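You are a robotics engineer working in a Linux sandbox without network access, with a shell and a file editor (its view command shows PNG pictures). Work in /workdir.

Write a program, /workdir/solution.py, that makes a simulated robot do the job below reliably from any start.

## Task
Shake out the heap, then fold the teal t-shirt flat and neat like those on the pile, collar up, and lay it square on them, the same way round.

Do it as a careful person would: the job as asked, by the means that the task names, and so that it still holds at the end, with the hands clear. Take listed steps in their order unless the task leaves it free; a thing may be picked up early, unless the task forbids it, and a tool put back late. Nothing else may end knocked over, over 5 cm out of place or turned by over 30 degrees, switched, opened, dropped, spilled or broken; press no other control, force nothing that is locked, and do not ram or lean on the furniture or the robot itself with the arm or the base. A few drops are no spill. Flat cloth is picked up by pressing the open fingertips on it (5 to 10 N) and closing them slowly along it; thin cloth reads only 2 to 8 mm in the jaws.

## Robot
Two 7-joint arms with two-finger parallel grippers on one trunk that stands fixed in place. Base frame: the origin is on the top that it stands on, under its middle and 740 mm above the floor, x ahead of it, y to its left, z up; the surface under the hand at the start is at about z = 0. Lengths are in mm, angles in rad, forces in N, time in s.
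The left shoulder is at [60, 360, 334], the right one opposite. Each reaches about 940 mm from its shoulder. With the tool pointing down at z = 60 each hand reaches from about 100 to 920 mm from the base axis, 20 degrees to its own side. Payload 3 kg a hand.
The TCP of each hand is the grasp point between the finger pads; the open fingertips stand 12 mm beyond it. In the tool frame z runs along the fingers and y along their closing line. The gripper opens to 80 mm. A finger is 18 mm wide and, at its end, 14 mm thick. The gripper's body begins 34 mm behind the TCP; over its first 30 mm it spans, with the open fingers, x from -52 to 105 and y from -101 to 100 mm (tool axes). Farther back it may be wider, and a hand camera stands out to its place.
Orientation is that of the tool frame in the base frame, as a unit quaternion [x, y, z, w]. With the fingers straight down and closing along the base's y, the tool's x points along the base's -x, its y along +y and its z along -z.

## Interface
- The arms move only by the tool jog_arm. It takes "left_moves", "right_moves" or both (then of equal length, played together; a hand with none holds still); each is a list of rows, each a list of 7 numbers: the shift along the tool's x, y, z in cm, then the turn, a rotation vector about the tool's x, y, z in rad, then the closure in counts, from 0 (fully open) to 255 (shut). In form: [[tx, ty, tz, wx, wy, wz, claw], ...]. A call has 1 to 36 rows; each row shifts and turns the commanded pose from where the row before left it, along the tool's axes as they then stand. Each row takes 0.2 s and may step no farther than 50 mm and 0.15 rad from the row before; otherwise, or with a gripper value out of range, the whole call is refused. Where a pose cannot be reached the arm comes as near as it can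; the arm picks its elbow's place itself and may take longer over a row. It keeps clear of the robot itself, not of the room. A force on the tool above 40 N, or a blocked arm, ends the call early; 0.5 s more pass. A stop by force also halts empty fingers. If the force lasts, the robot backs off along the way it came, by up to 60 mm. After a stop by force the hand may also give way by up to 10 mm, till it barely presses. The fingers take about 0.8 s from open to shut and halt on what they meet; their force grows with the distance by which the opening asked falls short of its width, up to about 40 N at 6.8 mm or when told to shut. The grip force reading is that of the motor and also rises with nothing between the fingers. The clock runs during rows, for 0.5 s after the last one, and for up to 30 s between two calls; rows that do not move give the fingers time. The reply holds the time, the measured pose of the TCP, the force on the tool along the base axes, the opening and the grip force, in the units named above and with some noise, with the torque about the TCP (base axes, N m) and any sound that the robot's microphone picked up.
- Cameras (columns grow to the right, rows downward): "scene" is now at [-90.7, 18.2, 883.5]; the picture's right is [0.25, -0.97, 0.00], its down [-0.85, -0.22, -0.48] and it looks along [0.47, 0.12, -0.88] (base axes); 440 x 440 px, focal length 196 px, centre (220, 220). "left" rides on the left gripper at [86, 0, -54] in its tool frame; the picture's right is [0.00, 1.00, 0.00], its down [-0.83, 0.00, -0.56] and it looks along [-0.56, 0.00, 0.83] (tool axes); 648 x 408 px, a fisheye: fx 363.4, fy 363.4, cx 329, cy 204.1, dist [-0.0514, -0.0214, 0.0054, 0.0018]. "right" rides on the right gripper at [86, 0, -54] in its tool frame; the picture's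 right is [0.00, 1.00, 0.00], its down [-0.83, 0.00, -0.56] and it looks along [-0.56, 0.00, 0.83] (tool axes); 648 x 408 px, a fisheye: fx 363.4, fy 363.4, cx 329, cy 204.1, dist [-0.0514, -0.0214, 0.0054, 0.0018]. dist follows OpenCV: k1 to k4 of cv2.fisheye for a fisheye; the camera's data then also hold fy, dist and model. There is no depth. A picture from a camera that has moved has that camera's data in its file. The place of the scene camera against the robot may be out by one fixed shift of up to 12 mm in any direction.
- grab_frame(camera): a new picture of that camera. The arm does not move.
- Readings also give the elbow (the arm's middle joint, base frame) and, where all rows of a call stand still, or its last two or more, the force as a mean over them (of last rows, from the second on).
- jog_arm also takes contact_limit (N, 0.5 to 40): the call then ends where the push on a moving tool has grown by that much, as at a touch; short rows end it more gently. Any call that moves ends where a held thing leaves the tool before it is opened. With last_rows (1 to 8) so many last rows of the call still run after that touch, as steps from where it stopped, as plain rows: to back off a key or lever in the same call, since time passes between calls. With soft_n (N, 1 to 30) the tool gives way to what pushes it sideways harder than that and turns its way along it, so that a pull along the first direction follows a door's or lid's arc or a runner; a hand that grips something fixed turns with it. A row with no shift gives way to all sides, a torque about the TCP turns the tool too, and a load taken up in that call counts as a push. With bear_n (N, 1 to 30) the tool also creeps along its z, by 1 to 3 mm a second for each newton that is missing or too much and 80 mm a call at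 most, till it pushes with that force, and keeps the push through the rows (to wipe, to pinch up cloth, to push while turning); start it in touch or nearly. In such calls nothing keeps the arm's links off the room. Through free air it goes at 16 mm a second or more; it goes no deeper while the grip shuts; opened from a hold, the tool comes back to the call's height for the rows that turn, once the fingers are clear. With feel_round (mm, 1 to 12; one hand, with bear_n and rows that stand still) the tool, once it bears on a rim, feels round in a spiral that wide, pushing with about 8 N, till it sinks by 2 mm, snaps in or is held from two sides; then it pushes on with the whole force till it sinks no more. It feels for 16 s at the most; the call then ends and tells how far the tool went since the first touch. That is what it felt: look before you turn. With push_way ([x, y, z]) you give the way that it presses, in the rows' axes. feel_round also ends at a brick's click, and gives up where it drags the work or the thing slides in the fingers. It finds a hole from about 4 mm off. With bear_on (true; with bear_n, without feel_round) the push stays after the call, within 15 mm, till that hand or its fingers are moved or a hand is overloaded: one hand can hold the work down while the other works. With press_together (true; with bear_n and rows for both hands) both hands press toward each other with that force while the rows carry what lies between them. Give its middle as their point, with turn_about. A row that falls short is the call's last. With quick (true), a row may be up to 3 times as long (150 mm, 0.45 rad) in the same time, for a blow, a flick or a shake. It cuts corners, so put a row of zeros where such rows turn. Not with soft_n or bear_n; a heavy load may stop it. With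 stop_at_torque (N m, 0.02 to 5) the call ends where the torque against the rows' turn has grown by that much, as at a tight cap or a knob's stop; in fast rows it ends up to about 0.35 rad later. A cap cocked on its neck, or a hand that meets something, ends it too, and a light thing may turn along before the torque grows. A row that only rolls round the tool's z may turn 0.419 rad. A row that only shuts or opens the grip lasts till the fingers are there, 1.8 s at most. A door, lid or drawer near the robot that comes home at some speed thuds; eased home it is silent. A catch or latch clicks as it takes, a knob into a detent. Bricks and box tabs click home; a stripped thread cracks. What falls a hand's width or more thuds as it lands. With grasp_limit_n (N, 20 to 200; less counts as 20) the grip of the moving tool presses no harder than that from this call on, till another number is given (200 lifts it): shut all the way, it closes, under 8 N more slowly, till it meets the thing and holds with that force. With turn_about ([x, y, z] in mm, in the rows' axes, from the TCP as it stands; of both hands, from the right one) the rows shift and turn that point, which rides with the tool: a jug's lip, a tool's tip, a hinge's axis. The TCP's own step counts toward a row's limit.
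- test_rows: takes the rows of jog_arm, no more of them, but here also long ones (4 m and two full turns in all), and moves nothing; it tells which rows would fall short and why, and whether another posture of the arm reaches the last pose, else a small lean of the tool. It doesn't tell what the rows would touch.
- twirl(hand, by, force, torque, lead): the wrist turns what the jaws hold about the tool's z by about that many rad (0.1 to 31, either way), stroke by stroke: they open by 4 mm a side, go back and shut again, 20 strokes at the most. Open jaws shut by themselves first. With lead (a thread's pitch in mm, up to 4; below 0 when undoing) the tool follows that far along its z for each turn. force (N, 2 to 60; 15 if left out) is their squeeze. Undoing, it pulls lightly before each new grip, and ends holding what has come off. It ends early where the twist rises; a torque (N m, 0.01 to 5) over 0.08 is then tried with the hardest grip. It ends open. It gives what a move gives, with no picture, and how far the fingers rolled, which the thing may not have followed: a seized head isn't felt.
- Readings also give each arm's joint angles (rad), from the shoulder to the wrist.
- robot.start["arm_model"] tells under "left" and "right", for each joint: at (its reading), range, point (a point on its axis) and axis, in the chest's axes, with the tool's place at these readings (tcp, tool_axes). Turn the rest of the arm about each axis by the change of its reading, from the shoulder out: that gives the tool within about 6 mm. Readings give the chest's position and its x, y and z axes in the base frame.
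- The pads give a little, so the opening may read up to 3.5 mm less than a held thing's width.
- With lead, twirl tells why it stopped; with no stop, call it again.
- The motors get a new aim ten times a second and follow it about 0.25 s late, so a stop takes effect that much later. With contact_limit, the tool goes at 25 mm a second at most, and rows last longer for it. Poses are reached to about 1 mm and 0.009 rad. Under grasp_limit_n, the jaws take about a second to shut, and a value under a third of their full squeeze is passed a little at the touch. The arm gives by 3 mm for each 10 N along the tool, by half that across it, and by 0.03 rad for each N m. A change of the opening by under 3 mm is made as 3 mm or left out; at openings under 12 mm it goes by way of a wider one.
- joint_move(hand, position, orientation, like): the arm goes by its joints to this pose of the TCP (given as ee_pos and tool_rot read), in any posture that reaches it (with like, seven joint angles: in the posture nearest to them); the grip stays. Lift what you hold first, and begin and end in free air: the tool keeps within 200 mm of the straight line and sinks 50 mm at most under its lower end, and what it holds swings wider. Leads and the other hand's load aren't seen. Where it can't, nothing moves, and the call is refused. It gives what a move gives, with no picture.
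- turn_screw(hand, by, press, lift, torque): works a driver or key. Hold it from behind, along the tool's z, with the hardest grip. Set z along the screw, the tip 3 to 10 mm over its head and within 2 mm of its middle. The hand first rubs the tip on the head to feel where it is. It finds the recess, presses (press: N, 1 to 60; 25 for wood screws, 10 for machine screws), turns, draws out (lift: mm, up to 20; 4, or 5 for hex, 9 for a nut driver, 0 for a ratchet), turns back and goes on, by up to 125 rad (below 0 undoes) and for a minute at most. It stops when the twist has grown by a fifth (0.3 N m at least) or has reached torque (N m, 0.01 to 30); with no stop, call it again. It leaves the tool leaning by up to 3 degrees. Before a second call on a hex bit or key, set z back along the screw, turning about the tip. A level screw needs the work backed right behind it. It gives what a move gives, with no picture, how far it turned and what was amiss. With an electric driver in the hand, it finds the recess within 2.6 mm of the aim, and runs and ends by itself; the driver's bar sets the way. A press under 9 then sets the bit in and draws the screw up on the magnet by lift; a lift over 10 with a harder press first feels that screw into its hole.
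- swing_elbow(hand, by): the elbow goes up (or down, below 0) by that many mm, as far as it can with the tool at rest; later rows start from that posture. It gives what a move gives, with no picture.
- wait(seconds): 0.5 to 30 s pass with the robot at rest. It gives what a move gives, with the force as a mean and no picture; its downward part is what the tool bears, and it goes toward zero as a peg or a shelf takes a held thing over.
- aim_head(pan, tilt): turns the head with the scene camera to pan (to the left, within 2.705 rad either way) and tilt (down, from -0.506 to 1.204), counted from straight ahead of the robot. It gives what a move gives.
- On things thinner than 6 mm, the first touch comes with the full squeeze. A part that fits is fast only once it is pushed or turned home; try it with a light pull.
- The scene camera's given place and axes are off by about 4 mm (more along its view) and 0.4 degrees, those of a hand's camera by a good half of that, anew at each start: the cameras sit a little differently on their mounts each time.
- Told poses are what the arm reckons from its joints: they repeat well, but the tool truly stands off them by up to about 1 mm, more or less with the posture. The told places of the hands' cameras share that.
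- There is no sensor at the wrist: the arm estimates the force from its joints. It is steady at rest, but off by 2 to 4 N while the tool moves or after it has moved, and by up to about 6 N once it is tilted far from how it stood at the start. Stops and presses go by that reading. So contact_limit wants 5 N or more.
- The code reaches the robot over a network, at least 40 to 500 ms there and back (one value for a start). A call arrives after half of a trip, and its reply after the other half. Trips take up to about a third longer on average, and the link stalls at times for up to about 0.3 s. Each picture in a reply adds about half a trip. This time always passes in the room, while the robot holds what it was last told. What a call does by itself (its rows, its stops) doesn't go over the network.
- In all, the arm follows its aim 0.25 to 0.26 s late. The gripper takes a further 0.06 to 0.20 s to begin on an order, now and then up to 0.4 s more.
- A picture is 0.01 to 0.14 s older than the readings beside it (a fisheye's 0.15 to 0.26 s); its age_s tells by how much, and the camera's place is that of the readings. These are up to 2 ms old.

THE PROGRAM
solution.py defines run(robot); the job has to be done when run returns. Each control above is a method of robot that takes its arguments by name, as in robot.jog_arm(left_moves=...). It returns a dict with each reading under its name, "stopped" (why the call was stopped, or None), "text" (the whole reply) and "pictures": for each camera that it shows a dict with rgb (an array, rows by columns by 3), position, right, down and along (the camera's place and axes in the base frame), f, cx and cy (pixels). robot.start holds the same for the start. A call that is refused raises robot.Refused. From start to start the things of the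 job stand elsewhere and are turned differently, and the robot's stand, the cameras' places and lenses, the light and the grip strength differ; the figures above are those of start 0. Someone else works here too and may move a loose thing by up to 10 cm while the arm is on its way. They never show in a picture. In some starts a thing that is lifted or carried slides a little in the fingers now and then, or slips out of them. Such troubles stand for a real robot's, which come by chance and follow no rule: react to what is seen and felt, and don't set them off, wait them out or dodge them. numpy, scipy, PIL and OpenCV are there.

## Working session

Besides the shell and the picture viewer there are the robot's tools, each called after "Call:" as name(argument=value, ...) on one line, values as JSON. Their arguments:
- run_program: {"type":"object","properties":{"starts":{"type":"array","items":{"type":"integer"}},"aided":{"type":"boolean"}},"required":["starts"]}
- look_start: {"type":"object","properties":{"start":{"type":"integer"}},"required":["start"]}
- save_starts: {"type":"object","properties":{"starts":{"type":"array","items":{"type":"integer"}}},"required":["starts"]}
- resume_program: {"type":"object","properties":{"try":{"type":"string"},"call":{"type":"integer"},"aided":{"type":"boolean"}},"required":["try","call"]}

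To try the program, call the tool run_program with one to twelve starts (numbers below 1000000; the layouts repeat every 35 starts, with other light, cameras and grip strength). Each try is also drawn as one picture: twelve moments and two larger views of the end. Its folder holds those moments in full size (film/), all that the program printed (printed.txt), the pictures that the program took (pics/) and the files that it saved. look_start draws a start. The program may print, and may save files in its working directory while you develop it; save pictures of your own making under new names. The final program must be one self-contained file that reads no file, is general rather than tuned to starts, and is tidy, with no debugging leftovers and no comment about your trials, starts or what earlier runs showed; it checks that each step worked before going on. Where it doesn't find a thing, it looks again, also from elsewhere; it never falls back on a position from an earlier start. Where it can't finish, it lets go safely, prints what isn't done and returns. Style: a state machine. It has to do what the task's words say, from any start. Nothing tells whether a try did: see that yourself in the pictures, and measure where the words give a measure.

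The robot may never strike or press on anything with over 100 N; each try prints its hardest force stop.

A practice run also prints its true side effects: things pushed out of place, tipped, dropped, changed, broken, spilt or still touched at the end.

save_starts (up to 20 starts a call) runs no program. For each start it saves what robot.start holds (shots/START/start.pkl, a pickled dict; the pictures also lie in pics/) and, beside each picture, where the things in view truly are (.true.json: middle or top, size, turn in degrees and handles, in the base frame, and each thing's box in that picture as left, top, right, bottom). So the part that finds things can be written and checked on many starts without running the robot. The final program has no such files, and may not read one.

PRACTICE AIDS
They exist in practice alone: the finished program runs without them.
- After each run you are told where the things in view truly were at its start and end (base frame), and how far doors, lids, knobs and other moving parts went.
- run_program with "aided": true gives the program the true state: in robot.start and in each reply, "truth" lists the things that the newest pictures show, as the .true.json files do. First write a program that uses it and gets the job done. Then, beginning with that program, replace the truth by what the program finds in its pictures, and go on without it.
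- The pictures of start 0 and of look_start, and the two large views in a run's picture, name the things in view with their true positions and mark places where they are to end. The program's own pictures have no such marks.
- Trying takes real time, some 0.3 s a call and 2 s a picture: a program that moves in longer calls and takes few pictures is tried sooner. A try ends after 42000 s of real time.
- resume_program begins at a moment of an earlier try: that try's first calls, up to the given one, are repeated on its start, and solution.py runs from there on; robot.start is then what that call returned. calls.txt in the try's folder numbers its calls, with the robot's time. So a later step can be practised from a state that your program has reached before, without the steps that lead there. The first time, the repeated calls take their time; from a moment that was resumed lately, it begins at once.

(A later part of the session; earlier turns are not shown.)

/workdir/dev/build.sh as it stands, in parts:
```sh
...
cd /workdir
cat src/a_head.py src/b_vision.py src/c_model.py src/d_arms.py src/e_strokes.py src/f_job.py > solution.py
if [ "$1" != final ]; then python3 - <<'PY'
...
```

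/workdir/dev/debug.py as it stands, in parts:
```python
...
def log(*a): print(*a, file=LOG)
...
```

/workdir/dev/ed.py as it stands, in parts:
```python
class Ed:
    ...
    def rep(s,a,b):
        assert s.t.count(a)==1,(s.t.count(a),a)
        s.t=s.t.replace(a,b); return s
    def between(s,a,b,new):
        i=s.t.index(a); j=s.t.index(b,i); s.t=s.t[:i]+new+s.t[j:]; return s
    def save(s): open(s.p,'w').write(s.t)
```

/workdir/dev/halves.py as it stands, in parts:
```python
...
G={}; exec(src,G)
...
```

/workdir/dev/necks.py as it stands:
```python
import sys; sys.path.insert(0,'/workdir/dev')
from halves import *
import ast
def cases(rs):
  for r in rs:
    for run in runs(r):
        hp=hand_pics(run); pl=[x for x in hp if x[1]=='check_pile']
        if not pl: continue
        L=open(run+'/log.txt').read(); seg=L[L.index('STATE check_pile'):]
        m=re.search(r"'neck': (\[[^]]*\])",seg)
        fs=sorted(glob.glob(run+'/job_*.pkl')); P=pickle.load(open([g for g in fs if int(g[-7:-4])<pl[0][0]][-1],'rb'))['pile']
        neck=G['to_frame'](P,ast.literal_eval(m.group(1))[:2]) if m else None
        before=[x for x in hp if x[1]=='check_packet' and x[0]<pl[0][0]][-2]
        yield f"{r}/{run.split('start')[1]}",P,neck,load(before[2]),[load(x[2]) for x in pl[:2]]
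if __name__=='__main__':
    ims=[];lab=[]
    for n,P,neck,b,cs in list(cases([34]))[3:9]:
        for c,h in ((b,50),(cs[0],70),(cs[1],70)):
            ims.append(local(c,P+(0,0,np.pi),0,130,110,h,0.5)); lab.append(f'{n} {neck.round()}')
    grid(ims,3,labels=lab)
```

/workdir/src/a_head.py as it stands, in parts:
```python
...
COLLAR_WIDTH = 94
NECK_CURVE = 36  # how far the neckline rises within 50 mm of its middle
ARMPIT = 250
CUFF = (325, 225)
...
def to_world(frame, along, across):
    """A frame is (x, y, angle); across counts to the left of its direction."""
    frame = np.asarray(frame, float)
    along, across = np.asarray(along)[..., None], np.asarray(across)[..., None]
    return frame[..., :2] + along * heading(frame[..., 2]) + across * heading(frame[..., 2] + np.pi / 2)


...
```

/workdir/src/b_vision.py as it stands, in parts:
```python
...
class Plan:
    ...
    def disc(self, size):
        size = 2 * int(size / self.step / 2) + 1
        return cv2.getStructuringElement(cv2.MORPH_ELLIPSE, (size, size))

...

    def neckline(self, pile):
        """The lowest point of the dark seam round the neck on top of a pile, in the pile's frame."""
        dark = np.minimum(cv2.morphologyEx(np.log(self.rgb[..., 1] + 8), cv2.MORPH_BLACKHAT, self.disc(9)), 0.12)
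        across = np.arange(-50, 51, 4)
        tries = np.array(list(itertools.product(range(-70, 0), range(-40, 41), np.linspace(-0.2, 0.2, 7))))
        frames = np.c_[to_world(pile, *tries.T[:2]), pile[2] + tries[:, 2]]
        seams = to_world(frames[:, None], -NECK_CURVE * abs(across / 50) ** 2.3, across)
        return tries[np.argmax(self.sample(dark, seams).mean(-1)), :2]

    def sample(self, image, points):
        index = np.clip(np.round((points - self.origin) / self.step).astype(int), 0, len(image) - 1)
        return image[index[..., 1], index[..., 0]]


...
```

```bash
cd /workdir && python3 - <<'E'
import sys; sys.path.insert(0,'dev')
from ed import Ed
e=Ed('src/b_vision.py')
e.between('    def neckline','    def sample','''    def neck(self, pile):
        """The middle of the neck on top of a pile, in the pile's frame, found by the dark seam round it."""
        dark = np.minimum(cv2.morphologyEx(np.log(self.rgb[..., 1] + 8), cv2.MORPH_BLACKHAT, self.disc(9)), 0.1)
        across = np.arange(-54, 55, 4)
        tries = np.array(list(itertools.product(range(-130, -60), range(-40, 41), np.linspace(-0.2, 0.2, 5))))
        frames = np.c_[to_world(pile, *tries.T[:2]), pile[2] + tries[:, 2]]
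        seams = to_world(frames[:, None], NECKLINE[0] * (1 - abs(across / NECKLINE[1]) ** 2.3), across)
        return tries[np.argmax(self.sample(dark, seams).mean(-1)), :2]

''')
e.save()
e=Ed('src/a_head.py'); e.rep("NECK_CURVE = 36  # how far the neckline rises within 50 mm of its middle\n","NECKLINE = (56, 60)  # depth and half width\n"); e.save()
E
dev/build.sh; cat > /tmp/t.py <<'E'
import sys,time; sys.path.insert(0,'/workdir/dev')
from necks import *
np.set_printoptions(precision=0,suppress=True)
for n,P,neck,b,cs in cases([22,34]):
    out=[]
    for cv in (58,60,62):
        G['NECKLINE']=(56,cv); t=time.time()
        r=[G['Plan']([c],P[:2],300,h,1.5).neck(P) for c,h in ((b,39),(cs[0],63),(cs[-1],63))]
        out+=[*r,(r[1]+r[2])/2-neck,'|']
    print(n,neck if neck is None else neck.round(),*out,round(time.time()-t,1))
E
python3 /tmp/t.py
```

```text
22/2 [-88.  -1.] [-94.  -2.] [-84.   3.] [-85.   5.] [4. 5.] | [-99.  -2.] [-81.  -7.] [-81.   0.] [ 7. -2.] | [-99.  -2.] [-81.  -6.] [-83.   0.] [ 6. -2.] | 0.2
22/14 [-96.  13.] [-98.  -4.] [-104.   22.] [-102.   23.] [-7.  9.] | [-99.  -2.] [-98.   7.] [-97.  11.] [-2. -4.] | [-99.  -2.] [-98.   8.] [-95.  13.] [-1. -3.] | 0.2
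22/15 [-98.   4.] [-95.  -2.] [-90.  -2.] [-95. -36.] [  5. -23.] | [-98.  -2.] [-91.  -2.] [-67. -18.] [ 19. -14.] | [-99.  -2.] [-92.  -2.] [-70. -19.] [ 17. -15.] | 0.2
22/17 [-89. -14.] [-98.  -5.] [-101.  -13.] [-90. -16.] [-6. -0.] | [-99.  -2.] [-89. -27.] [-90. -18.] [-0. -8.] | [-99.  -2.] [-90. -27.] [-90. -18.] [-1. -8.] | 0.2
22/18 [-105.   -7.] [-95.  -2.] [-102.   -7.] [-107.    2.] [0. 5.] | [-99.  -2.] [-103.   -8.] [-102.   -5.] [2. 1.] | [-99.  -2.] [-103.   -8.] [-103.   -6.] [2. 0.] | 0.2
22/19 [-97.   3.] [-95.  -2.] [-99.  -2.] [-98.   4.] [-1. -2.] | [-98.  -2.] [-99.  -1.] [-99.   3.] [-2. -2.] | [-99.  -2.] [-101.   -2.] [-101.    2.] [-4. -3.] | 0.2
22/23 [-100.   18.] [-95.  -1.] [-99.  11.] [-100.  -36.] [  0. -31.] | [-98.  -2.] [-95.  16.] [-100.  -37.] [  2. -29.] | [-99.  -1.] [-97.  16.] [-101.  -38.] [  1. -29.] | 0.2
22/25 [-104.    4.] [-99.  -4.] [-103.  -14.] [-103.    1.] [  1. -10.] | [-99.  -2.] [-103.   -8.] [-104.    0.] [ 1. -8.] | [-99.  -2.] [-103.   -9.] [-104.    0.] [ 1. -8.] | 0.2
22/30 [-117.   10.] [-99.   0.] [-123.    9.] [-122.   12.] [-5.  1.] | [-99.  -1.] [-115.   -7.] [-114.   -2.] [  3. -14.] | [-100.   -1.] [-115.   -5.] [-115.    0.] [  2. -12.] | 0.2
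34/37 [-93.  -2.] [-98.  -1.] [-93. -15.] [-92.   0.] [ 1. -6.] | [-98.  -3.] [-93. -12.] [-92.  -1.] [ 1. -5.] | [-99.  -2.] [-93.  -9.] [-93.  -1.] [ 0. -3.] | 0.2
34/50 [-94.  12.] [-94.  -2.] [-89.   2.] [-87.   7.] [ 6. -7.] | [-98.  -3.] [-91.   1.] [-91.   7.] [ 3. -8.] | [-99.  -2.] [-92.   1.] [-92.   6.] [ 2. -8.] | 0.2
34/53 [-95.  -5.] [-95.  -1.] [-93. -12.] [-92.  -6.] [ 3. -4.] | [-98.  -2.] [-93. -12.] [-93.  -6.] [ 2. -4.] | [-99.  -2.] [-94. -11.] [-94.  -6.] [ 1. -3.] | 0.2
34/56 [-90. -10.] [-95.  -2.] [-85. -25.] [-86. -18.] [  4. -11.] | [-99.  -2.] [-86. -25.] [-85. -15.] [  4. -10.] | [-99.  -1.] [-85. -24.] [-85. -15.] [ 5. -9.] | 0.2
34/58 [-98.  -4.] [-94.  -2.] [-106.    0.] [-96.  -5.] [-3.  1.] | [-98.  -1.] [-95. -11.] [-99.  -4.] [ 1. -4.] | [-98.  -2.] [-99. -10.] [-99.  -5.] [-1. -4.] | 0.2
34/65 [-83. -27.] [-98.   0.] [-83. -40.] [-84. -30.] [-1. -8.] | [-98.  -1.] [-84. -40.] [-84. -32.] [-1. -9.] | [-98.  -2.] [-84. -40.] [-84. -33.] [-1. -9.] | 0.2
34/66 [-95.   5.] [-98.  -4.] [-103.   10.] [-97.   8.] [-5.  4.] | [-98.  -1.] [-92.  -3.] [-94.   3.] [ 2. -5.] | [-99.  -1.] [-93.  -3.] [-94.   4.] [ 2. -5.] | 0.2
34/68 [-90. -12.] [-94.  -2.] [-87. -26.] [-92.  -7.] [ 0. -4.] | [-98.  -2.] [-87. -24.] [-87. -14.] [ 3. -7.] | [-99.  -2.] [-87. -23.] [-88. -16.] [ 2. -7.] | 0.2
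34/69 [-93. -16.] [-94.  -1.] [-92. -20.] [-92. -15.] [ 1. -1.] | [-99.  -1.] [-93. -21.] [-83. -23.] [ 5. -6.] | [-99.  -1.] [-94. -21.] [-87. -23.] [ 2. -6.] | 0.2
```

```bash
cd /workdir && wc -l src/*.py && cat src/a_head.py src/b_vision.py
```

```text
   97 src/a_head.py
  217 src/b_vision.py
  152 src/c_model.py
  211 src/d_arms.py
  122 src/e_strokes.py
  690 src/f_job.py
 1489 total
"""Shake out the heaped t-shirt, fold it like those on the pile and lay it on them.

A state machine: each state makes one move with the cloth, looks at the result and
names the next state. Lengths are in mm, angles in rad, all in the base frame.
"""
import collections
import contextlib
import itertools

import cv2
import numpy as np
from scipy.spatial.transform import Rotation

HANDS = ("left", "right")
SIDE = {"left": 1, "right": -1}
OTHER = {"left": "right", "right": "left"}

# The shirt, lying flat. Its own frame starts in the middle of the hem and points to the collar.
BODY_WIDTH = 314
BODY_LENGTH = 432
COLLAR_WIDTH = 94
NECKLINE = (56, 60)  # depth and half width
ARMPIT = 250
CUFF = (325, 225)

# The pile and its board. The pile's frame starts in its middle and points from the collar to the fold.
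PILE_SIZE = (222, 184)
PILE_TOP = 51
BOARD_SIZE = (300, 240)
BOARD_MIDDLE = (8, -4)

MOST_STEPS = 180
MOST_TROUBLES = 14


class Trouble(Exception):
    """A step did not go as planned."""


class FellShort(Trouble):
    """An arm could not follow its way."""


class Jolt(Trouble):
    """A move was stopped by what the hand felt."""


class OutOfReach(Trouble):
    """The arms have no good way to make a move."""


# ---------------------------------------------------------------- plane geometry

def heading(angle):
    return np.stack([np.cos(angle), np.sin(angle)], -1)


def bearing(v):
    return np.arctan2(v[..., 1], v[..., 0])


def norm(v):
    return np.linalg.norm(v, axis=-1)


def unit(v):
    return v / np.maximum(norm(v), 1e-9)[..., None]


def wrap(angle, period=2 * np.pi):
    return (angle + period / 2) % period - period / 2


def to_world(frame, along, across):
    """A frame is (x, y, angle); across counts to the left of its direction."""
    frame = np.asarray(frame, float)
    along, across = np.asarray(along)[..., None], np.asarray(across)[..., None]
    return frame[..., :2] + along * heading(frame[..., 2]) + across * heading(frame[..., 2] + np.pi / 2)


def to_frame(frame, points):
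    offset = np.asarray(points, float) - frame[:2]
    return np.stack([offset @ heading(frame[2]), offset @ heading(frame[2] + np.pi / 2)], -1)


def beside(frame, size, points):
    """How far points lie outside a rectangle of this size round the frame's origin."""
    return (abs(to_frame(frame, points[..., :2])) - np.divide(size, 2)).max(-1)


def slid(frame, distance, slant=0.0):
    """The frame moved to its left, by one distance or by each of many, and by a share of that ahead."""
    return np.insert(to_world(frame, slant * abs(distance), distance), 2, frame[2], -1)


def board_under(pile):
    return np.r_[to_world(pile, *BOARD_MIDDLE), pile[2]]


# ---------------------------------------------------------------- pictures

def project(camera, points):
    """Pixels of points in space; far outside the picture for those that it cannot show."""
    offset = points - np.asarray(camera["position"])
    x, y, z = (offset @ np.asarray(camera[axis]) for axis in ("right", "down", "along"))
    radius = np.hypot(x, y) + 1e-9
    angle = np.arctan2(radius, z)
    if camera.get("model") == "fisheye":
        scale = angle * (1 + sum(k * angle ** (2 * i + 2) for i, k in enumerate(camera["dist"]))) / radius
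    else:
        scale = 1 / np.maximum(z, 1e-6)
    pixels = np.stack([camera["cx"] + camera["f"] * scale * x,
                       camera["cy"] + camera.get("fy", camera["f"]) * scale * y], -1)
    return np.where((angle < 1.1)[..., None], pixels, -1e4)


def in_view(camera, pixels):
    """Which pixels lie in the picture and, for a hand's camera, clear of its open fingers."""
    rows, columns = np.shape(camera["rgb"])[:2]
    inside = ((pixels >= 1) & (pixels <= (columns - 2, rows - 2))).all(-1)
    if camera.get("model") != "fisheye":
        return inside
    x, y = np.moveaxis((pixels - (camera["cx"], camera["cy"])) / camera["f"], -1, 0)
    return inside & ~((y > 0.21) & (abs(x) > 0.3))


class Plan:
    """Pictures redrawn as seen from straight above; columns run along x, rows along y."""

    def __init__(self, cameras, centre, reach, height=0.0, step=2.0):
        self.step = step
        self.origin = np.asarray(centre, float) - reach
        ticks = np.arange(0, 2 * reach, step)
        self.points = self.origin + np.stack(np.meshgrid(ticks, ticks), -1)
        self.rgb = np.zeros(self.points.shape[:2] + (3,), np.float32)
        self.seen = np.zeros(self.points.shape[:2], bool)
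        for camera in cameras:
            pixels = project(camera, np.insert(self.points, 2, height, -1)).astype(np.float32)
            fresh = in_view(camera, pixels) & ~self.seen
            self.rgb[fresh] = cv2.remap(np.asarray(camera["rgb"], np.float32), pixels, None, cv2.INTER_LINEAR)[fresh]
            self.seen |= fresh
        self.rgb = cv2.GaussianBlur(self.rgb, (0, 0), 0.8)
        red, green, blue = self.rgb.transpose(2, 0, 1)
        self.teal = self.opened((green - red > 0.15 * (green + red) + 2) & (blue > 0.6 * green), 5)

    def disc(self, size):
        size = 2 * int(size / self.step / 2) + 1
        return cv2.getStructuringElement(cv2.MORPH_ELLIPSE, (size, size))

    def opened(self, mask, size):
        return cv2.morphologyEx(mask.astype(np.uint8), cv2.MORPH_OPEN, self.disc(size)) > 0

    def grown(self, mask, by):
        return cv2.dilate(mask.astype(np.uint8), self.disc(2 * by)) > 0

    def area(self, mask):
        return mask.sum() * self.step ** 2

    def blobs(self, mask, least):
        """The connected parts of a mask with at least this area, largest first."""
        _, labels, stats, _ = cv2.connectedComponentsWithStats(mask.astype(np.uint8))
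        sizes = stats[1:, cv2.CC_STAT_AREA] * self.step ** 2
        return [labels == i + 1 for i in np.argsort(-sizes) if sizes[i] >= least]

    def outline(self, mask):
        contours, _ = cv2.findContours(mask.astype(np.uint8), cv2.RETR_EXTERNAL, cv2.CHAIN_APPROX_NONE)
        return self.origin + self.step * max(contours, key=len)[:, 0]

    def inside(self, polygon):
        corners = np.round((polygon - self.origin) / self.step).astype(np.int32)
        return cv2.fillPoly(np.zeros(self.seen.shape, np.uint8), [corners], 1) > 0

    def hull(self, mask):
        return self.inside(cv2.convexHull(self.points[mask].astype(np.float32))[:, 0])

    def print_on(self, mask):
        """The gears that are printed on the chest: whatever is not teal well inside a piece of cloth."""
        return self.opened(mask & ~self.teal & ~self.grown(~mask, 8), 9)

    def neck(self, pile):
        """The middle of the neck on top of a pile, in the pile's frame, found by the dark seam round it."""
        dark = np.minimum(cv2.morphologyEx(np.log(self.rgb[..., 1] + 8), cv2.MORPH_BLACKHAT, self.disc(9)), 0.1)
        across = np.arange(-54, 55, 4)
        tries = np.array(list(itertools.product(range(-130, -60), range(-40, 41), np.linspace(-0.2, 0.2, 5))))
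        frames = np.c_[to_world(pile, *tries.T[:2]), pile[2] + tries[:, 2]]
        seams = to_world(frames[:, None], NECKLINE[0] * (1 - abs(across / NECKLINE[1]) ** 2.3), across)
        return tries[np.argmax(self.sample(dark, seams).mean(-1)), :2]

    def sample(self, image, points):
        index = np.clip(np.round((points - self.origin) / self.step).astype(int), 0, len(image) - 1)
        return image[index[..., 1], index[..., 0]]


def find_room(plan, cloth, board):
    """For each point of the plan, how far it lies inside the free table top; below 0 outside it."""
    ring = plan.grown(cloth, 70) & ~plan.grown(cloth, 25) & ~board & plan.seen
    colour = np.log(cv2.GaussianBlur(plan.rgb, (0, 0), 1.0) + 8)
    top = np.median(colour[ring], 0)
    light = (colour - top).mean(-1)
    alike = plan.seen & (light > -0.55) & (norm(colour - top - light[..., None]) < 0.12 + 0.25 * norm(top - top.mean()))
    parts = plan.blobs(plan.opened(alike | plan.grown(plan.teal, 25) | board, 45), 150000)
    if not parts:
        raise Trouble("the table is not to be seen")
    bare = max(parts, key=lambda part: (part & ring).sum())
    for hole in plan.blobs(~bare, 0):
        if plan.area(hole) < 20000:
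            bare |= hole
    inner, outer = (cv2.distanceTransform(m.astype(np.uint8), cv2.DIST_L2, 5) for m in (bare, ~bare))
    return plan.step * (inner - outer)


def box(frame, length, width):
    return to_world(frame, np.array([1, 1, -1, -1]) * length / 2, np.array([1, -1, -1, 1]) * width / 2)


def fit_box(points, angle):
    """Frame, length and width of the rectangle that an outline follows, turned about like angle."""
    def misfit(frame):
        local = to_frame(frame, points)
        low, high = np.percentile(local, [4, 96], axis=0)
        return np.minimum(np.minimum(abs(local - low), abs(local - high)).min(-1), 8).mean()

    frame = min((np.array([0, 0, angle + turn]) for turn in np.radians(np.arange(-30, 30, 0.5))), key=misfit)
    local = to_frame(frame, points)
    low, high = np.percentile(local, [2, 98], axis=0)
    frame[:2] = to_world(frame, *(low + high) / 2)
    return frame, *(high - low)


class Cloth:
    """The shirt as one look shows it."""

    def __init__(self, plan, teal):
        self.plan = plan
        self.outline = plan.outline(teal)
        self.mask = plan.inside(self.outline)
        self.middle = plan.points[self.mask].mean(0)
        self.area = plan.area(self.mask)
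        self.print = plan.print_on(self.mask)
        self.print_shows = plan.area(self.print) > 1500

    def tip(self, reach):
        """The point of the outline where reach is greatest, and the way in which it points."""
        tip = self.outline[np.argmax(reach)]
        near = self.plan.points[self.mask & (norm(self.plan.points - tip) < 70)]
        return tip, unit(tip - near.mean(0))

    def find_hem(self):
        """The frame of the edge that looks most like the hem with its two sides, and its misfit."""
        corners = cv2.convexHull(self.outline.astype(np.float32))[:, 0]
        pairs = np.array([(p, q) for p, q in itertools.permutations(corners, 2) if abs(norm(p - q) - BODY_WIDTH) < 45])
        if not len(pairs):
            return None, np.inf
        frames = np.c_[pairs.mean(1), bearing(pairs[:, 0] - pairs[:, 1]) - np.pi / 2]
        misfits = self.hem_misfit(frames)
        if misfits.min() > 12:
            return None, np.inf
        frame = self.squared(frames[np.argmin(misfits)], {1: OPEN_SIDE, -1: OPEN_SIDE})
        return frame, min(misfits.min(), self.hem_misfit(frame[None])[0])

    def hem_misfit(self, frames):
        """How far the outline is, on average, from that of an open shirt's lower half at these frames."""
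        sides, half = np.arange(15, 190, 25), BODY_WIDTH / 2 - 2
        stations = to_world(frames[:, None], np.r_[np.zeros(13), sides, sides],
                            np.r_[np.linspace(-half, half, 13), 0 * sides + half, 0 * sides - half])
        edge = np.where(self.mask, *(cv2.distanceTransform(m.astype(np.uint8), cv2.DIST_L2, 5) for m in (self.mask, ~self.mask)))
        misfit = np.minimum(self.plan.sample(edge, stations) * self.plan.step, 40).mean(-1)
        along, across = (grid.ravel() for grid in np.meshgrid((40, 100, 160), (-120, -60, 0, 60, 120)))
        return misfit + 5 * (~self.plan.sample(self.mask, to_world(frames[:, None], along, across))).sum(-1)

    def side(self, frame, sign, along):
        """How far the cloth reaches out to one side of the frame at these places along it."""
        local = to_frame(frame, self.outline)
        return np.where(abs(local[:, 0] - np.asarray(along)[:, None]) < 3, sign * local[:, 1], -500).max(-1)

    def end(self, frame, sign, across):
        """Where the cloth ends (sign 1) or begins (-1) along the frame at these places across it."""
        local = to_frame(frame, self.outline)
        return sign * np.where(abs(local[:, 1] - np.asarray(across)[:, None]) < 3, sign * local[:, 0], -900).max(-1)

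    def squared(self, frame, sides):
        """The frame moved to the middle of the hem and aimed at the collar.

        sides names the edges to go by, as sign: (slope, half width at the hem).
        """
        along = np.arange(30, 210, 10)
        for _ in range(3):
            lines = [sign * (straight(along, self.side(frame, sign, along)) - line) for sign, line in sides.items()]
            slope, shift = np.clip(np.mean(lines, 0), (-0.15, -40), (0.15, 40))
            hem = np.clip(np.median(self.end(frame, -1, np.arange(-60, 61, 10))), -60, 60)
            frame = np.r_[to_world(frame, hem, shift), frame[2] + np.arctan(slope)]
        collar = self.collar(frame)
        whole = (abs(collar[0] - collar[1] - (0, COLLAR_WIDTH)) < 9).all()
        return frame + (0, 0, whole * collar[:, 1].mean() / BODY_LENGTH)

    def is_cuff(self, tip):
        """Whether a second corner lies a sleeve's width from this one."""
        disc = self.plan.disc(36)
        filled = cv2.filter2D(self.mask.astype(np.float32), -1, disc / disc.sum())
        beside_tip = self.outline[abs(norm(self.outline - tip) - 92) < 20]
        return (self.plan.sample(filled, beside_tip) < 0.42).any()

    def collar(self, frame):
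        """The two points where the collar stands out farthest, in the frame's terms."""
        local = to_frame(frame, self.outline)
        halves = (local[(sign * local[:, 1] > 15) & (sign * local[:, 1] < 85)] for sign in (1, -1))
        return np.array([half[np.argmax(half[:, 0])] if len(half) else (0, 0) for half in halves])


def straight(x, y):
    """Slope and offset of a line through points, heedless of a few stray ones."""
    first, second = np.triu_indices(len(x), 3)
    slope = np.median((y[second] - y[first]) / (x[second] - x[first]))
    return np.array([slope, np.median(y - slope * x)])
```

```bash
cd /workdir && cat src/c_model.py src/d_arms.py
```

```text
# ---------------------------------------------------------------- what the arms can do
# A pose is (x, y, z, yaw, lean, roll). With all angles 0 the fingers point down and close along y;
# lean tilts the tool about its closing line, camera upward, and roll tilts it across that line.

SHOULDER = {hand: np.array([60.0, 360.0 * SIDE[hand], 334.0]) for hand in HANDS}
UPPER_ARM, FOREARM, WRIST_OFFSET, WRIST_TO_TCP = 327, 393, 88, 207
WRIST_REACH = (212, 715)
NEAREST_PRESS = 250  # nearer to its shoulder than this, an arm is too stiff to press gently
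TWIST_RANGE = (-2.07, 3.64)
COLUMNS = ((0, 0, 450, 38), (60, 360, 334, 72), (60, -360, 334, 72))  # post and shoulders: x, y, top, radius
LEANS = (0.0, 0.2, 0.4, -0.17, -0.35)
HAND_BALLS = np.array([[0, 0, -145, 48], [0, 0, -95, 48], [0, 68, -66, 42], [0, -68, -66, 42],
                       [78, 0, -62, 36], [0, 0, -12, 28]], float)
BALL_RADII = np.r_[75, 72, 62, 58, 58, 56, 50, HAND_BALLS[:, 3]]
BALL_SWING = np.r_[0, 0, 30, 75, 115, 75, 0, np.zeros(len(HAND_BALLS))]
HAND_UNDERSIDE = np.array([[0, 100, -34], [0, -100, -34], [-45, 0, -34], [100, 0, -34], [0, 30, 10], [0, -30, 10]], float)
CAMERA_MOUNT = np.array([86, 0, -54.0])
ENOUGH = 40
ALIKE = (30, 30, 30, 0.2, 0.1, 0.1)  # poses that differ by less count as the same


def tool_axes(poses):
    """The tool's x, y and z in the base frame, as rows."""
    yaw, lean, roll = (np.asarray(poses, float)[..., i, None] for i in (3, 4, 5))
    ahead = np.concatenate([np.cos(yaw), np.sin(yaw), 0 * yaw], -1)
    across = np.concatenate([-np.sin(yaw), np.cos(yaw), 0 * yaw], -1)
    up = np.array([0, 0, 1.0])
    x, z = up * np.sin(lean) - ahead * np.cos(lean), -ahead * np.sin(lean) - up * np.cos(lean)
    return np.stack([x, across * np.cos(roll) + z * np.sin(roll), z * np.cos(roll) - across * np.sin(roll)], -2)


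def twist_of(hand, poses):
    """How far the last joint has the tool turned, counted toward the other arm."""
    return -SIDE[hand] * (poses[..., 3] - bearing(poses[..., :2] - SHOULDER[hand][:2]))


def arm_shape(hand, poses, obstacle):
    """Balls (x, y, z, radius) that cover the arm in these poses, and its slack to its limits in mm."""
    axes = tool_axes(poses)
    tcp, fingers, shoulder = poses[..., :3], axes[..., 2, :], SHOULDER[hand]
    flange = tcp - WRIST_TO_TCP * fingers
    out = flange - shoulder
    wrist = flange - WRIST_OFFSET * unit(out - (out * fingers).sum(-1, keepdims=True) * fingers)
    span = norm(wrist - shoulder)
    way = unit(wrist - shoulder)
    left = unit(np.cross([0, 0, 1.0], out))
    along = np.clip((span ** 2 + UPPER_ARM ** 2 - FOREARM ** 2) / (2 * span), -UPPER_ARM, UPPER_ARM)[..., None]
    elbow = shoulder + along * way + np.sqrt(UPPER_ARM ** 2 - along ** 2) * np.cross(way, left)
    bulge = -SIDE[hand] * left
    links = [shoulder + 0 * elbow, elbow, 0.67 * elbow + 0.33 * wrist, 0.33 * elbow + 0.67 * wrist + 40 * bulge,
             wrist, wrist + 72 * bulge, flange]
    centres = np.concatenate([np.stack(links, -2), tcp[..., None, :] + HAND_BALLS[:, :3] @ axes], -2)
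    # The forearm swings wide where the wrist is nearly straight and the hand tilted, or the elbow tightly bent.
    bend = (np.cross(unit(wrist - elbow), fingers) * left).sum(-1)
    swing = np.arctan2(abs((fingers * left).sum(-1)) + 0.02, bend - 0.03)
    radii = BALL_RADII + np.clip(np.maximum(swing - 0.2, (218 - span) / 10), 0, 1)[..., None] * BALL_SWING
    twist = twist_of(hand, poses)
    limits = [2 * (span - WRIST_REACH[0]), 2 * (WRIST_REACH[1] - span), 35 * (2.3 - swing),
              norm(tcp[..., :2] - shoulder[:2]) + np.maximum(tcp[..., 2] - 25, 0) - NEAREST_PRESS,
              200 * (twist - TWIST_RANGE[0]), 200 * (TWIST_RANGE[1] - twist),
              obstacle(tcp[..., None, :] + HAND_UNDERSIDE @ axes).min(-1)]
    for x, y, top, radius in COLUMNS:
        away = np.hypot(norm(centres[..., :2] - (x, y)), np.maximum(centres[..., 2] - top, 0)) - radii - radius
        limits.append(away[..., len(links) - 1 if (x, y) == tuple(shoulder[:2]) else 1:].min(-1))
    return np.concatenate([centres, radii[..., None]], -1), np.min(limits, 0)


def clearance(balls, others):
    here, there = balls[..., :3], others[..., :3]
    squares = (here ** 2).sum(-1)[..., :, None] + (there ** 2).sum(-1)[..., None, :] - 2 * here @ there.swapaxes(-1, -2)
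    return (np.sqrt(np.maximum(squares, 0)) - balls[..., :, None, 3] - others[..., None, :, 3]).min((-1, -2))


def stroke(*stops):
    """Way points of one grip, each given as (place, height, direction of the closing line).

    A way point's last number, at first 0, turns the fingertips to the left of that direction.
    """
    rows = [np.stack(np.broadcast_arrays(place[..., 0], place[..., 1], height, closing, 0), -1) for place, height, closing in stops]
    return np.stack(np.broadcast_arrays(*rows), -2)


def ways_to_hold(hand, path, turns, obstacle, held):
    """Each way of turning and leaning the hand along a stroke, as (poses, balls, slack, cost)."""
    # High up and far out, the fingers point outward to reach farther.
    out = path[..., :3] + (0, 0, WRIST_TO_TCP) - SHOULDER[hand]
    tilt = np.clip((norm(out) - 680) / 200, 0, 0.6) * np.clip((path[..., 2] - 120) / 150, 0, 1)
    # Near its shoulder, a hand that leaned back would straighten the wrist.
    far_out = np.clip((norm(out[..., :2]) - 380) / 100, 0, 1)
    for turn in turns:
        yaw = path[..., 3] + turn - np.pi / 2
        if held is None:
            twists = twist_of(hand, np.concatenate([path[..., :3], yaw[..., None]], -1))
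            off_middle = -SIDE[hand] * ((twists.max(-1) + twists.min(-1)) / 2 - np.mean(TWIST_RANGE))
            half_turns = [-np.floor(off_middle / np.pi) - more for more in (0, 1)]
        else:
            half_turns = [np.round((held[3] - yaw[..., 0]) / np.pi)]
        for half_turn, lean in itertools.product(half_turns, LEANS):
            turned = yaw + np.pi * half_turn[..., None]
            leans = lean + path[..., 4] * np.cos(turned - yaw) if path[..., 4].any() else np.maximum(lean, lean * far_out)
            tilts = leans[..., None] * (1, 0) - tilt[..., None] * heading(bearing(out) - turned)
            poses = np.concatenate([path[..., :3], turned[..., None], tilts], -1)
            balls, slack = arm_shape(hand, poses, obstacle)
            cost = 12 * abs(lean) + 25 * abs(turn) + abs(twist_of(hand, poses) - 0.5).mean(-1)
            cost -= 40 * np.minimum(leans + 0.5 * far_out, 0).min(-1)
            yield poses, balls, np.minimum(slack.min(-1), ENOUGH), cost


def best_hold(paths, obstacle, turns=None, hands=None, held=None, shunned=()):
    """The best hands, turns and leans for strokes that are played together, for many candidates.

    Gives a score for each candidate (about the least slack in mm) and each hand's poses, which
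    are NaN for a hand that takes no part. turns lists for each stroke by what angles its closing
    line may be changed; held gives the present poses of hands that already hold the cloth;
    shunned lists pinches that have failed, each as the hands' poses.
    """
    best = np.full(len(paths[0]), -np.inf)
    chosen = {hand: np.full(paths[0].shape[:-1] + (6,), np.nan) for hand in HANDS}
    for order in [hands] if hands else itertools.permutations(HANDS, len(paths)):
        options = [list(ways_to_hold(hand, path, free, obstacle, held[hand] if held else None))
                   for hand, path, free in zip(order, paths, turns or [[0]] * 2)]
        for choice in itertools.product(*options):
            poses, balls, slacks, costs = zip(*choice)
            cost = sum(costs)
            for pinch, (hand, way) in itertools.product(shunned, zip(order, poses)):
                cost = cost + 12 * (abs(way[:, 1] - pinch.get(hand, np.inf)) < ALIKE).all(-1)
            score = np.min(slacks, 0) - cost
            hopeful = np.flatnonzero(score > best)
            if len(order) == 2 and len(hopeful):
                apart = clearance(balls[0][hopeful], balls[1][hopeful]).min(-1)
                score[hopeful] = np.minimum(score[hopeful], apart - cost[hopeful])
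            better = score > best
            best[better] = score[better]
            for hand in HANDS:
                chosen[hand][better] = poses[order.index(hand)][better] if hand in order else np.nan
    return best, chosen


def search(room_for, arms_for, angles):
    """Frames on the table with their scores, best first: a coarse sweep, then tries round the best."""
    frames = np.array(list(itertools.product(np.arange(60, 780, 20), np.arange(-480, 480, 20), angles)))
    frames = frames[np.argsort(-room_for(frames))[:700]]
    scores = room_for(frames) + arms_for(frames)
    random = np.random.default_rng(0)
    for spread in (16, 8):
        best = np.repeat(frames[np.argsort(-scores)[:25]], 10, 0)
        tries = best + random.normal(0, (spread, spread, spread / 200), best.shape)
        frames, scores = np.r_[frames, tries], np.r_[scores, room_for(tries) + arms_for(tries)]
    order = np.argsort(-scores)
    return frames[order], scores[order]


# ---------------------------------------------------------------- moving the arms

PARKED = {hand: np.array([340, 540 * SIDE[hand], 380, 0.3 * SIDE[hand], 0, 0]) for hand in HANDS}
SHUT = 255
PRESS_DEPTH = 1.8  # aiming this far past the first touch presses with 5 to 8 N


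def claw_for(opening):
    return round(SHUT * (1 - opening / 80))


def route(hand, start, goal, bulge):
    """Poses from start to goal in a sweep round the shoulder, bulging (outward, upward) half way."""
    ends = np.array([start, goal], float)
    offsets = ends[:, :2] - SHOULDER[hand][:2]
    ends[:, :2] = np.c_[norm(offsets), bearing(offsets)]
    share = np.linspace(0, 1, 13)[:, None]
    poses = ends[0] + share * (ends[1] - ends[0]) + 4 * share * (1 - share) * [bulge[0], 0, bulge[1], 0, 0, 0]
    poses[:, :2] = SHOULDER[hand][:2] + poses[:, :1] * heading(poses[:, 1])
    return poses


def padded(poses, before, after):
    return np.pad(poses, ((before, after), (0, 0)), "edge")


def raised(pose, by):
    return pose + np.multiply.outer(by, (0, 0, 1, 0, 0, 0))


def part(stops, start, end=None):
    return {hand: way[start:end] for hand, way in stops.items()}


class Arms:
    def __init__(self, robot, obstacle):
        self.robot, self.obstacle = robot, obstacle
        self.reading = robot.start
        self.pose = {hand: self.measured(hand) for hand in HANDS}
        self.claw = {hand: 0 for hand in HANDS}
        self.last_pinch = {}

    def measured(self, hand):
        place = np.array(self.reading[hand + "_ee_pos"], float)
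        x, y, _ = Rotation.from_quat(self.reading[hand + "_tool_rot"]).as_matrix().T
        about = bearing(place - SHOULDER[hand]) + SIDE[hand] * self.reading[hand + "_joint angles"][6]
        lean = np.arcsin(x[2])
        return np.r_[place, about + wrap(bearing(-x) - about), lean, np.arcsin(np.clip(-y[2] / np.cos(lean), -1, 1))]

    def holds(self, hand):
        return self.claw[hand] == SHUT and self.reading[hand + "_width"] > 0.7

    def check_hold(self, hands):
        for hand in hands:
            if not self.holds(hand):
                raise Trouble(f"the {hand} hand has no cloth")

    def rows(self, hand, path, claws=None):
        """The rows that take a hand through these poses."""
        poses = np.vstack([self.pose[hand], path])
        axes = tool_axes(poses)
        shifts = np.einsum("nij,nj->ni", axes[:-1], np.diff(poses[:, :3], axis=0)) / 10
        turns = Rotation.from_matrix(axes[:-1] @ axes[1:].swapaxes(1, 2)).as_rotvec()
        closures = np.broadcast_to(self.claw[hand] if claws is None else claws, len(path))
        return [[*map(float, row), int(closure)] for row, closure in zip(np.c_[shifts, turns], closures)]

    def rehearse(self, stops):
        """Ask the robot whether it can go through these way points from where it stands."""
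        reply = self.robot.test_rows(**{hand + "_moves": self.rows(hand, way) for hand, way in stops.items()})
        if "fall short" in reply["text"]:
            raise OutOfReach("a hand would fall short of its way")

    def play(self, paths, claws=None, **options):
        """Go through these poses, one a row, and check that the last is reached."""
        count = len(next(iter(paths.values())))
        moves = {hand: self.rows(hand, path, claws) for hand, path in paths.items()}
        for first in range(0, count, 36):
            last = min(first + 36, count) - 1
            self.reading = self.robot.jog_arm(**{hand + "_moves": moves[hand][first:last + 1] for hand in paths}, **options)
            astray = False
            for hand, path in paths.items():
                now = self.measured(hand)
                self.claw[hand] = moves[hand][last][6]
                self.pose[hand] = np.r_[now[:3], path[last][3:]]
                astray |= "bear_n" not in options and norm(now[:3] - path[last][:3]) > 15
                astray |= norm(wrap(now[3:] - path[last][3:])) > 0.07
            stop = self.reading["stopped"]
            if stop or astray:
                self.pose.update({hand: self.measured(hand) for hand in paths})
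                if not stop:
                    raise FellShort("a hand fell short of its way")
                raise Jolt(stop) if "the tool" in stop else Trouble(stop)

    def stand(self, hands, claws, **options):
        self.play({hand: np.tile(self.pose[hand], (len(claws), 1)) for hand in hands}, claws, **options)

    def move(self, stops, claw=None, step=46.0, rest=0):
        """Go through way points at a steady pace, both hands in time with each other."""
        ways = np.array([np.vstack([self.pose[hand], way]) for hand, way in stops.items()])
        legs = np.diff(ways, axis=1)
        rows = np.maximum(norm(legs[..., :3]) / step, abs(legs[..., 3:]).sum(-1) / 0.14).max(0)
        clock = np.r_[0, np.cumsum(rows + 1e-6)]
        ticks = np.linspace(0, clock[-1], int(np.ceil(clock[-1])) + 1)[1:]
        self.play({hand: padded(np.stack([np.interp(ticks, clock, column) for column in way.T], -1), 0, rest)
                   for hand, way in zip(stops, ways)}, claw)

    def travel(self, goals, claw=None):
        """Bring empty hands to these poses by a way that keeps the arms clear of each other."""
        routes = {}
        for hand in HANDS:
            start = self.pose[hand]
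            if hand not in goals:
                routes[hand] = [start[None]]
                continue
            routes[hand] = [route(hand, start, goals[hand], bulge) for bulge in ((0, 0), (0, 70), (70, 40), (0, 220))]
            routes[hand].append(np.r_[route(hand, start, PARKED[hand], (0, 70)), route(hand, PARKED[hand], goals[hand], (0, 70))])
        best, best_score = None, -np.inf
        for left, right in itertools.product(routes["left"], routes["right"]):
            for waits in ((0, 0), (len(right), 0), (0, len(left))):
                total = max(len(left) + waits[0], len(right) + waits[1])
                ways = {hand: padded(way, wait, total - wait - len(way)) for hand, way, wait in zip(HANDS, (left, right), waits)}
                (left_balls, left_slack), (right_balls, right_slack) = (arm_shape(h, ways[h], self.obstacle) for h in HANDS)
                slack = np.minimum(np.minimum(left_slack, right_slack), clearance(left_balls, right_balls))
                slack -= np.minimum(np.linspace(slack[0], slack[-1], total), ENOUGH) - ENOUGH
                length = np.max([norm(np.diff(way[:, :3], axis=0)) for way in ways.values()], 0).sum()
                score = min(slack.min(), ENOUGH - 1) - length / 60
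                if score > best_score:
                    best, best_score = ways, score
        self.move({hand: best[hand] for hand in goals}, claw)

    def go_upright(self, hand, pose):
        """Go to a pose by the joints, ending with the elbow above the line from shoulder to wrist."""
        inward = -SIDE[hand] * bearing(pose[:2] - SHOULDER[hand][:2])
        like = [inward, 0.0, 0.0, 2.6, -0.1, 0.3, -twist_of(hand, pose)]
        try:
            self.reading = self.robot.joint_move(hand=hand, position=pose[:3].tolist(), like=[float(q) for q in like],
                                                 orientation=Rotation.from_matrix(tool_axes(pose).T).as_quat().tolist())
        except self.robot.Refused:
            return
        self.pose[hand] = self.measured(hand)

    def straighten(self, hands):
        """The elbows wander sideways from move to move; set them upright again."""
        for hand in hands:
            if abs(self.reading[hand + "_joint angles"][2]) > 0.6:
                self.go_upright(hand, self.pose[hand])

    def approach(self, goals):
        """Bring empty hands to these poses; the last way to close quarters is made with upright elbows."""
        gap = goals["left"][:2] - goals["right"][:2] if len(goals) == 2 else np.array([np.inf, 0])
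        if norm(gap) > 220:
            return self.travel(goals)
        self.travel({hand: goals[hand] + np.r_[40 * SIDE[hand] * unit(gap), 0, 0, 0, 0] for hand in HANDS})
        for hand in HANDS:
            self.go_upright(hand, goals[hand])
        self.move({hand: [goals[hand]] for hand in HANDS})

    def jerk(self, hands, depth):
        """Shake what these hands hold, down and up again."""
        with contextlib.suppress(FellShort):
            self.play({hand: raised(self.pose[hand], -depth * np.array([1, 0, 1, 0, 1, 0, 0, 0])) for hand in hands}, quick=True)

    def pull_taut(self, force):
        """Draw the hands apart until the cloth between them pulls with this force."""
        line = unit(self.pose["left"][:3] - self.pose["right"][:3])
        for _ in range(5):
            if np.subtract(self.reading["right_force"], self.reading["left_force"]) @ line / 2 < force:
                with contextlib.suppress(FellShort):
                    self.move({hand: [self.pose[hand] + np.r_[10 * SIDE[hand] * line, 0, 0, 0]] for hand in HANDS})

    def touch_down(self, hands):
        """Lower these hands slowly until each has touched."""
        for _ in range(5):
            try:
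                self.play({hand: raised(self.pose[hand], -0.3 * np.arange(1, 37)) for hand in hands}, contact_limit=6)
            except Jolt as touch:
                hands = [hand for hand in hands if f"{hand} hand" not in str(touch)]
            if not hands:
                return
        raise Trouble("the fingers found nothing to press on")

    def pinch(self, stops, opening):
        """Come down on the cloth from the first way point toward the second, press and close along it."""
        claw = claw_for(opening)
        self.last_pinch = {hand: way[1] for hand, way in stops.items()}
        self.approach({hand: stops[hand][0] if hand in stops else PARKED[hand] for hand in HANDS if not self.holds(hand)})
        with contextlib.suppress(Jolt):
            self.move({hand: raised(pose, [4 + 6 * abs(pose[4])]) for hand, pose in self.last_pinch.items()}, claw, step=30.0)
        self.touch_down(list(stops))
        depths = PRESS_DEPTH * np.array([0.3, 0.7, 1, 1, 1, 1, 1, 1])
        try:
            self.play({hand: raised(self.pose[hand], -depths) for hand in stops}, np.pad(np.linspace(claw, SHUT, 4), (3, 1), "edge"))
        except Jolt:
            self.stand(stops, [SHUT] * 3)
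        self.check_hold(stops)

    def let_go(self, stops, opening=28):
        """Open the fingers a little and leave by these way points, as far as the arms can."""
        self.stand(stops, [claw_for(opening)])
        with contextlib.suppress(FellShort):
            self.move(stops, step=35.0)

    def release(self, hands):
        """From wherever they are: set down what these hands hold, open them and lift them clear."""
        laden = [hand for hand in hands if self.holds(hand) and self.pose[hand][2] > 200]
        if laden:
            with contextlib.suppress(Trouble):
                self.move({hand: raised(self.pose[hand], 150 - self.pose[hand][2])[None] for hand in laden})
        self.let_go({hand: raised(self.pose[hand], max(200 - self.pose[hand][2], 0))[None] for hand in hands}, 40)
```

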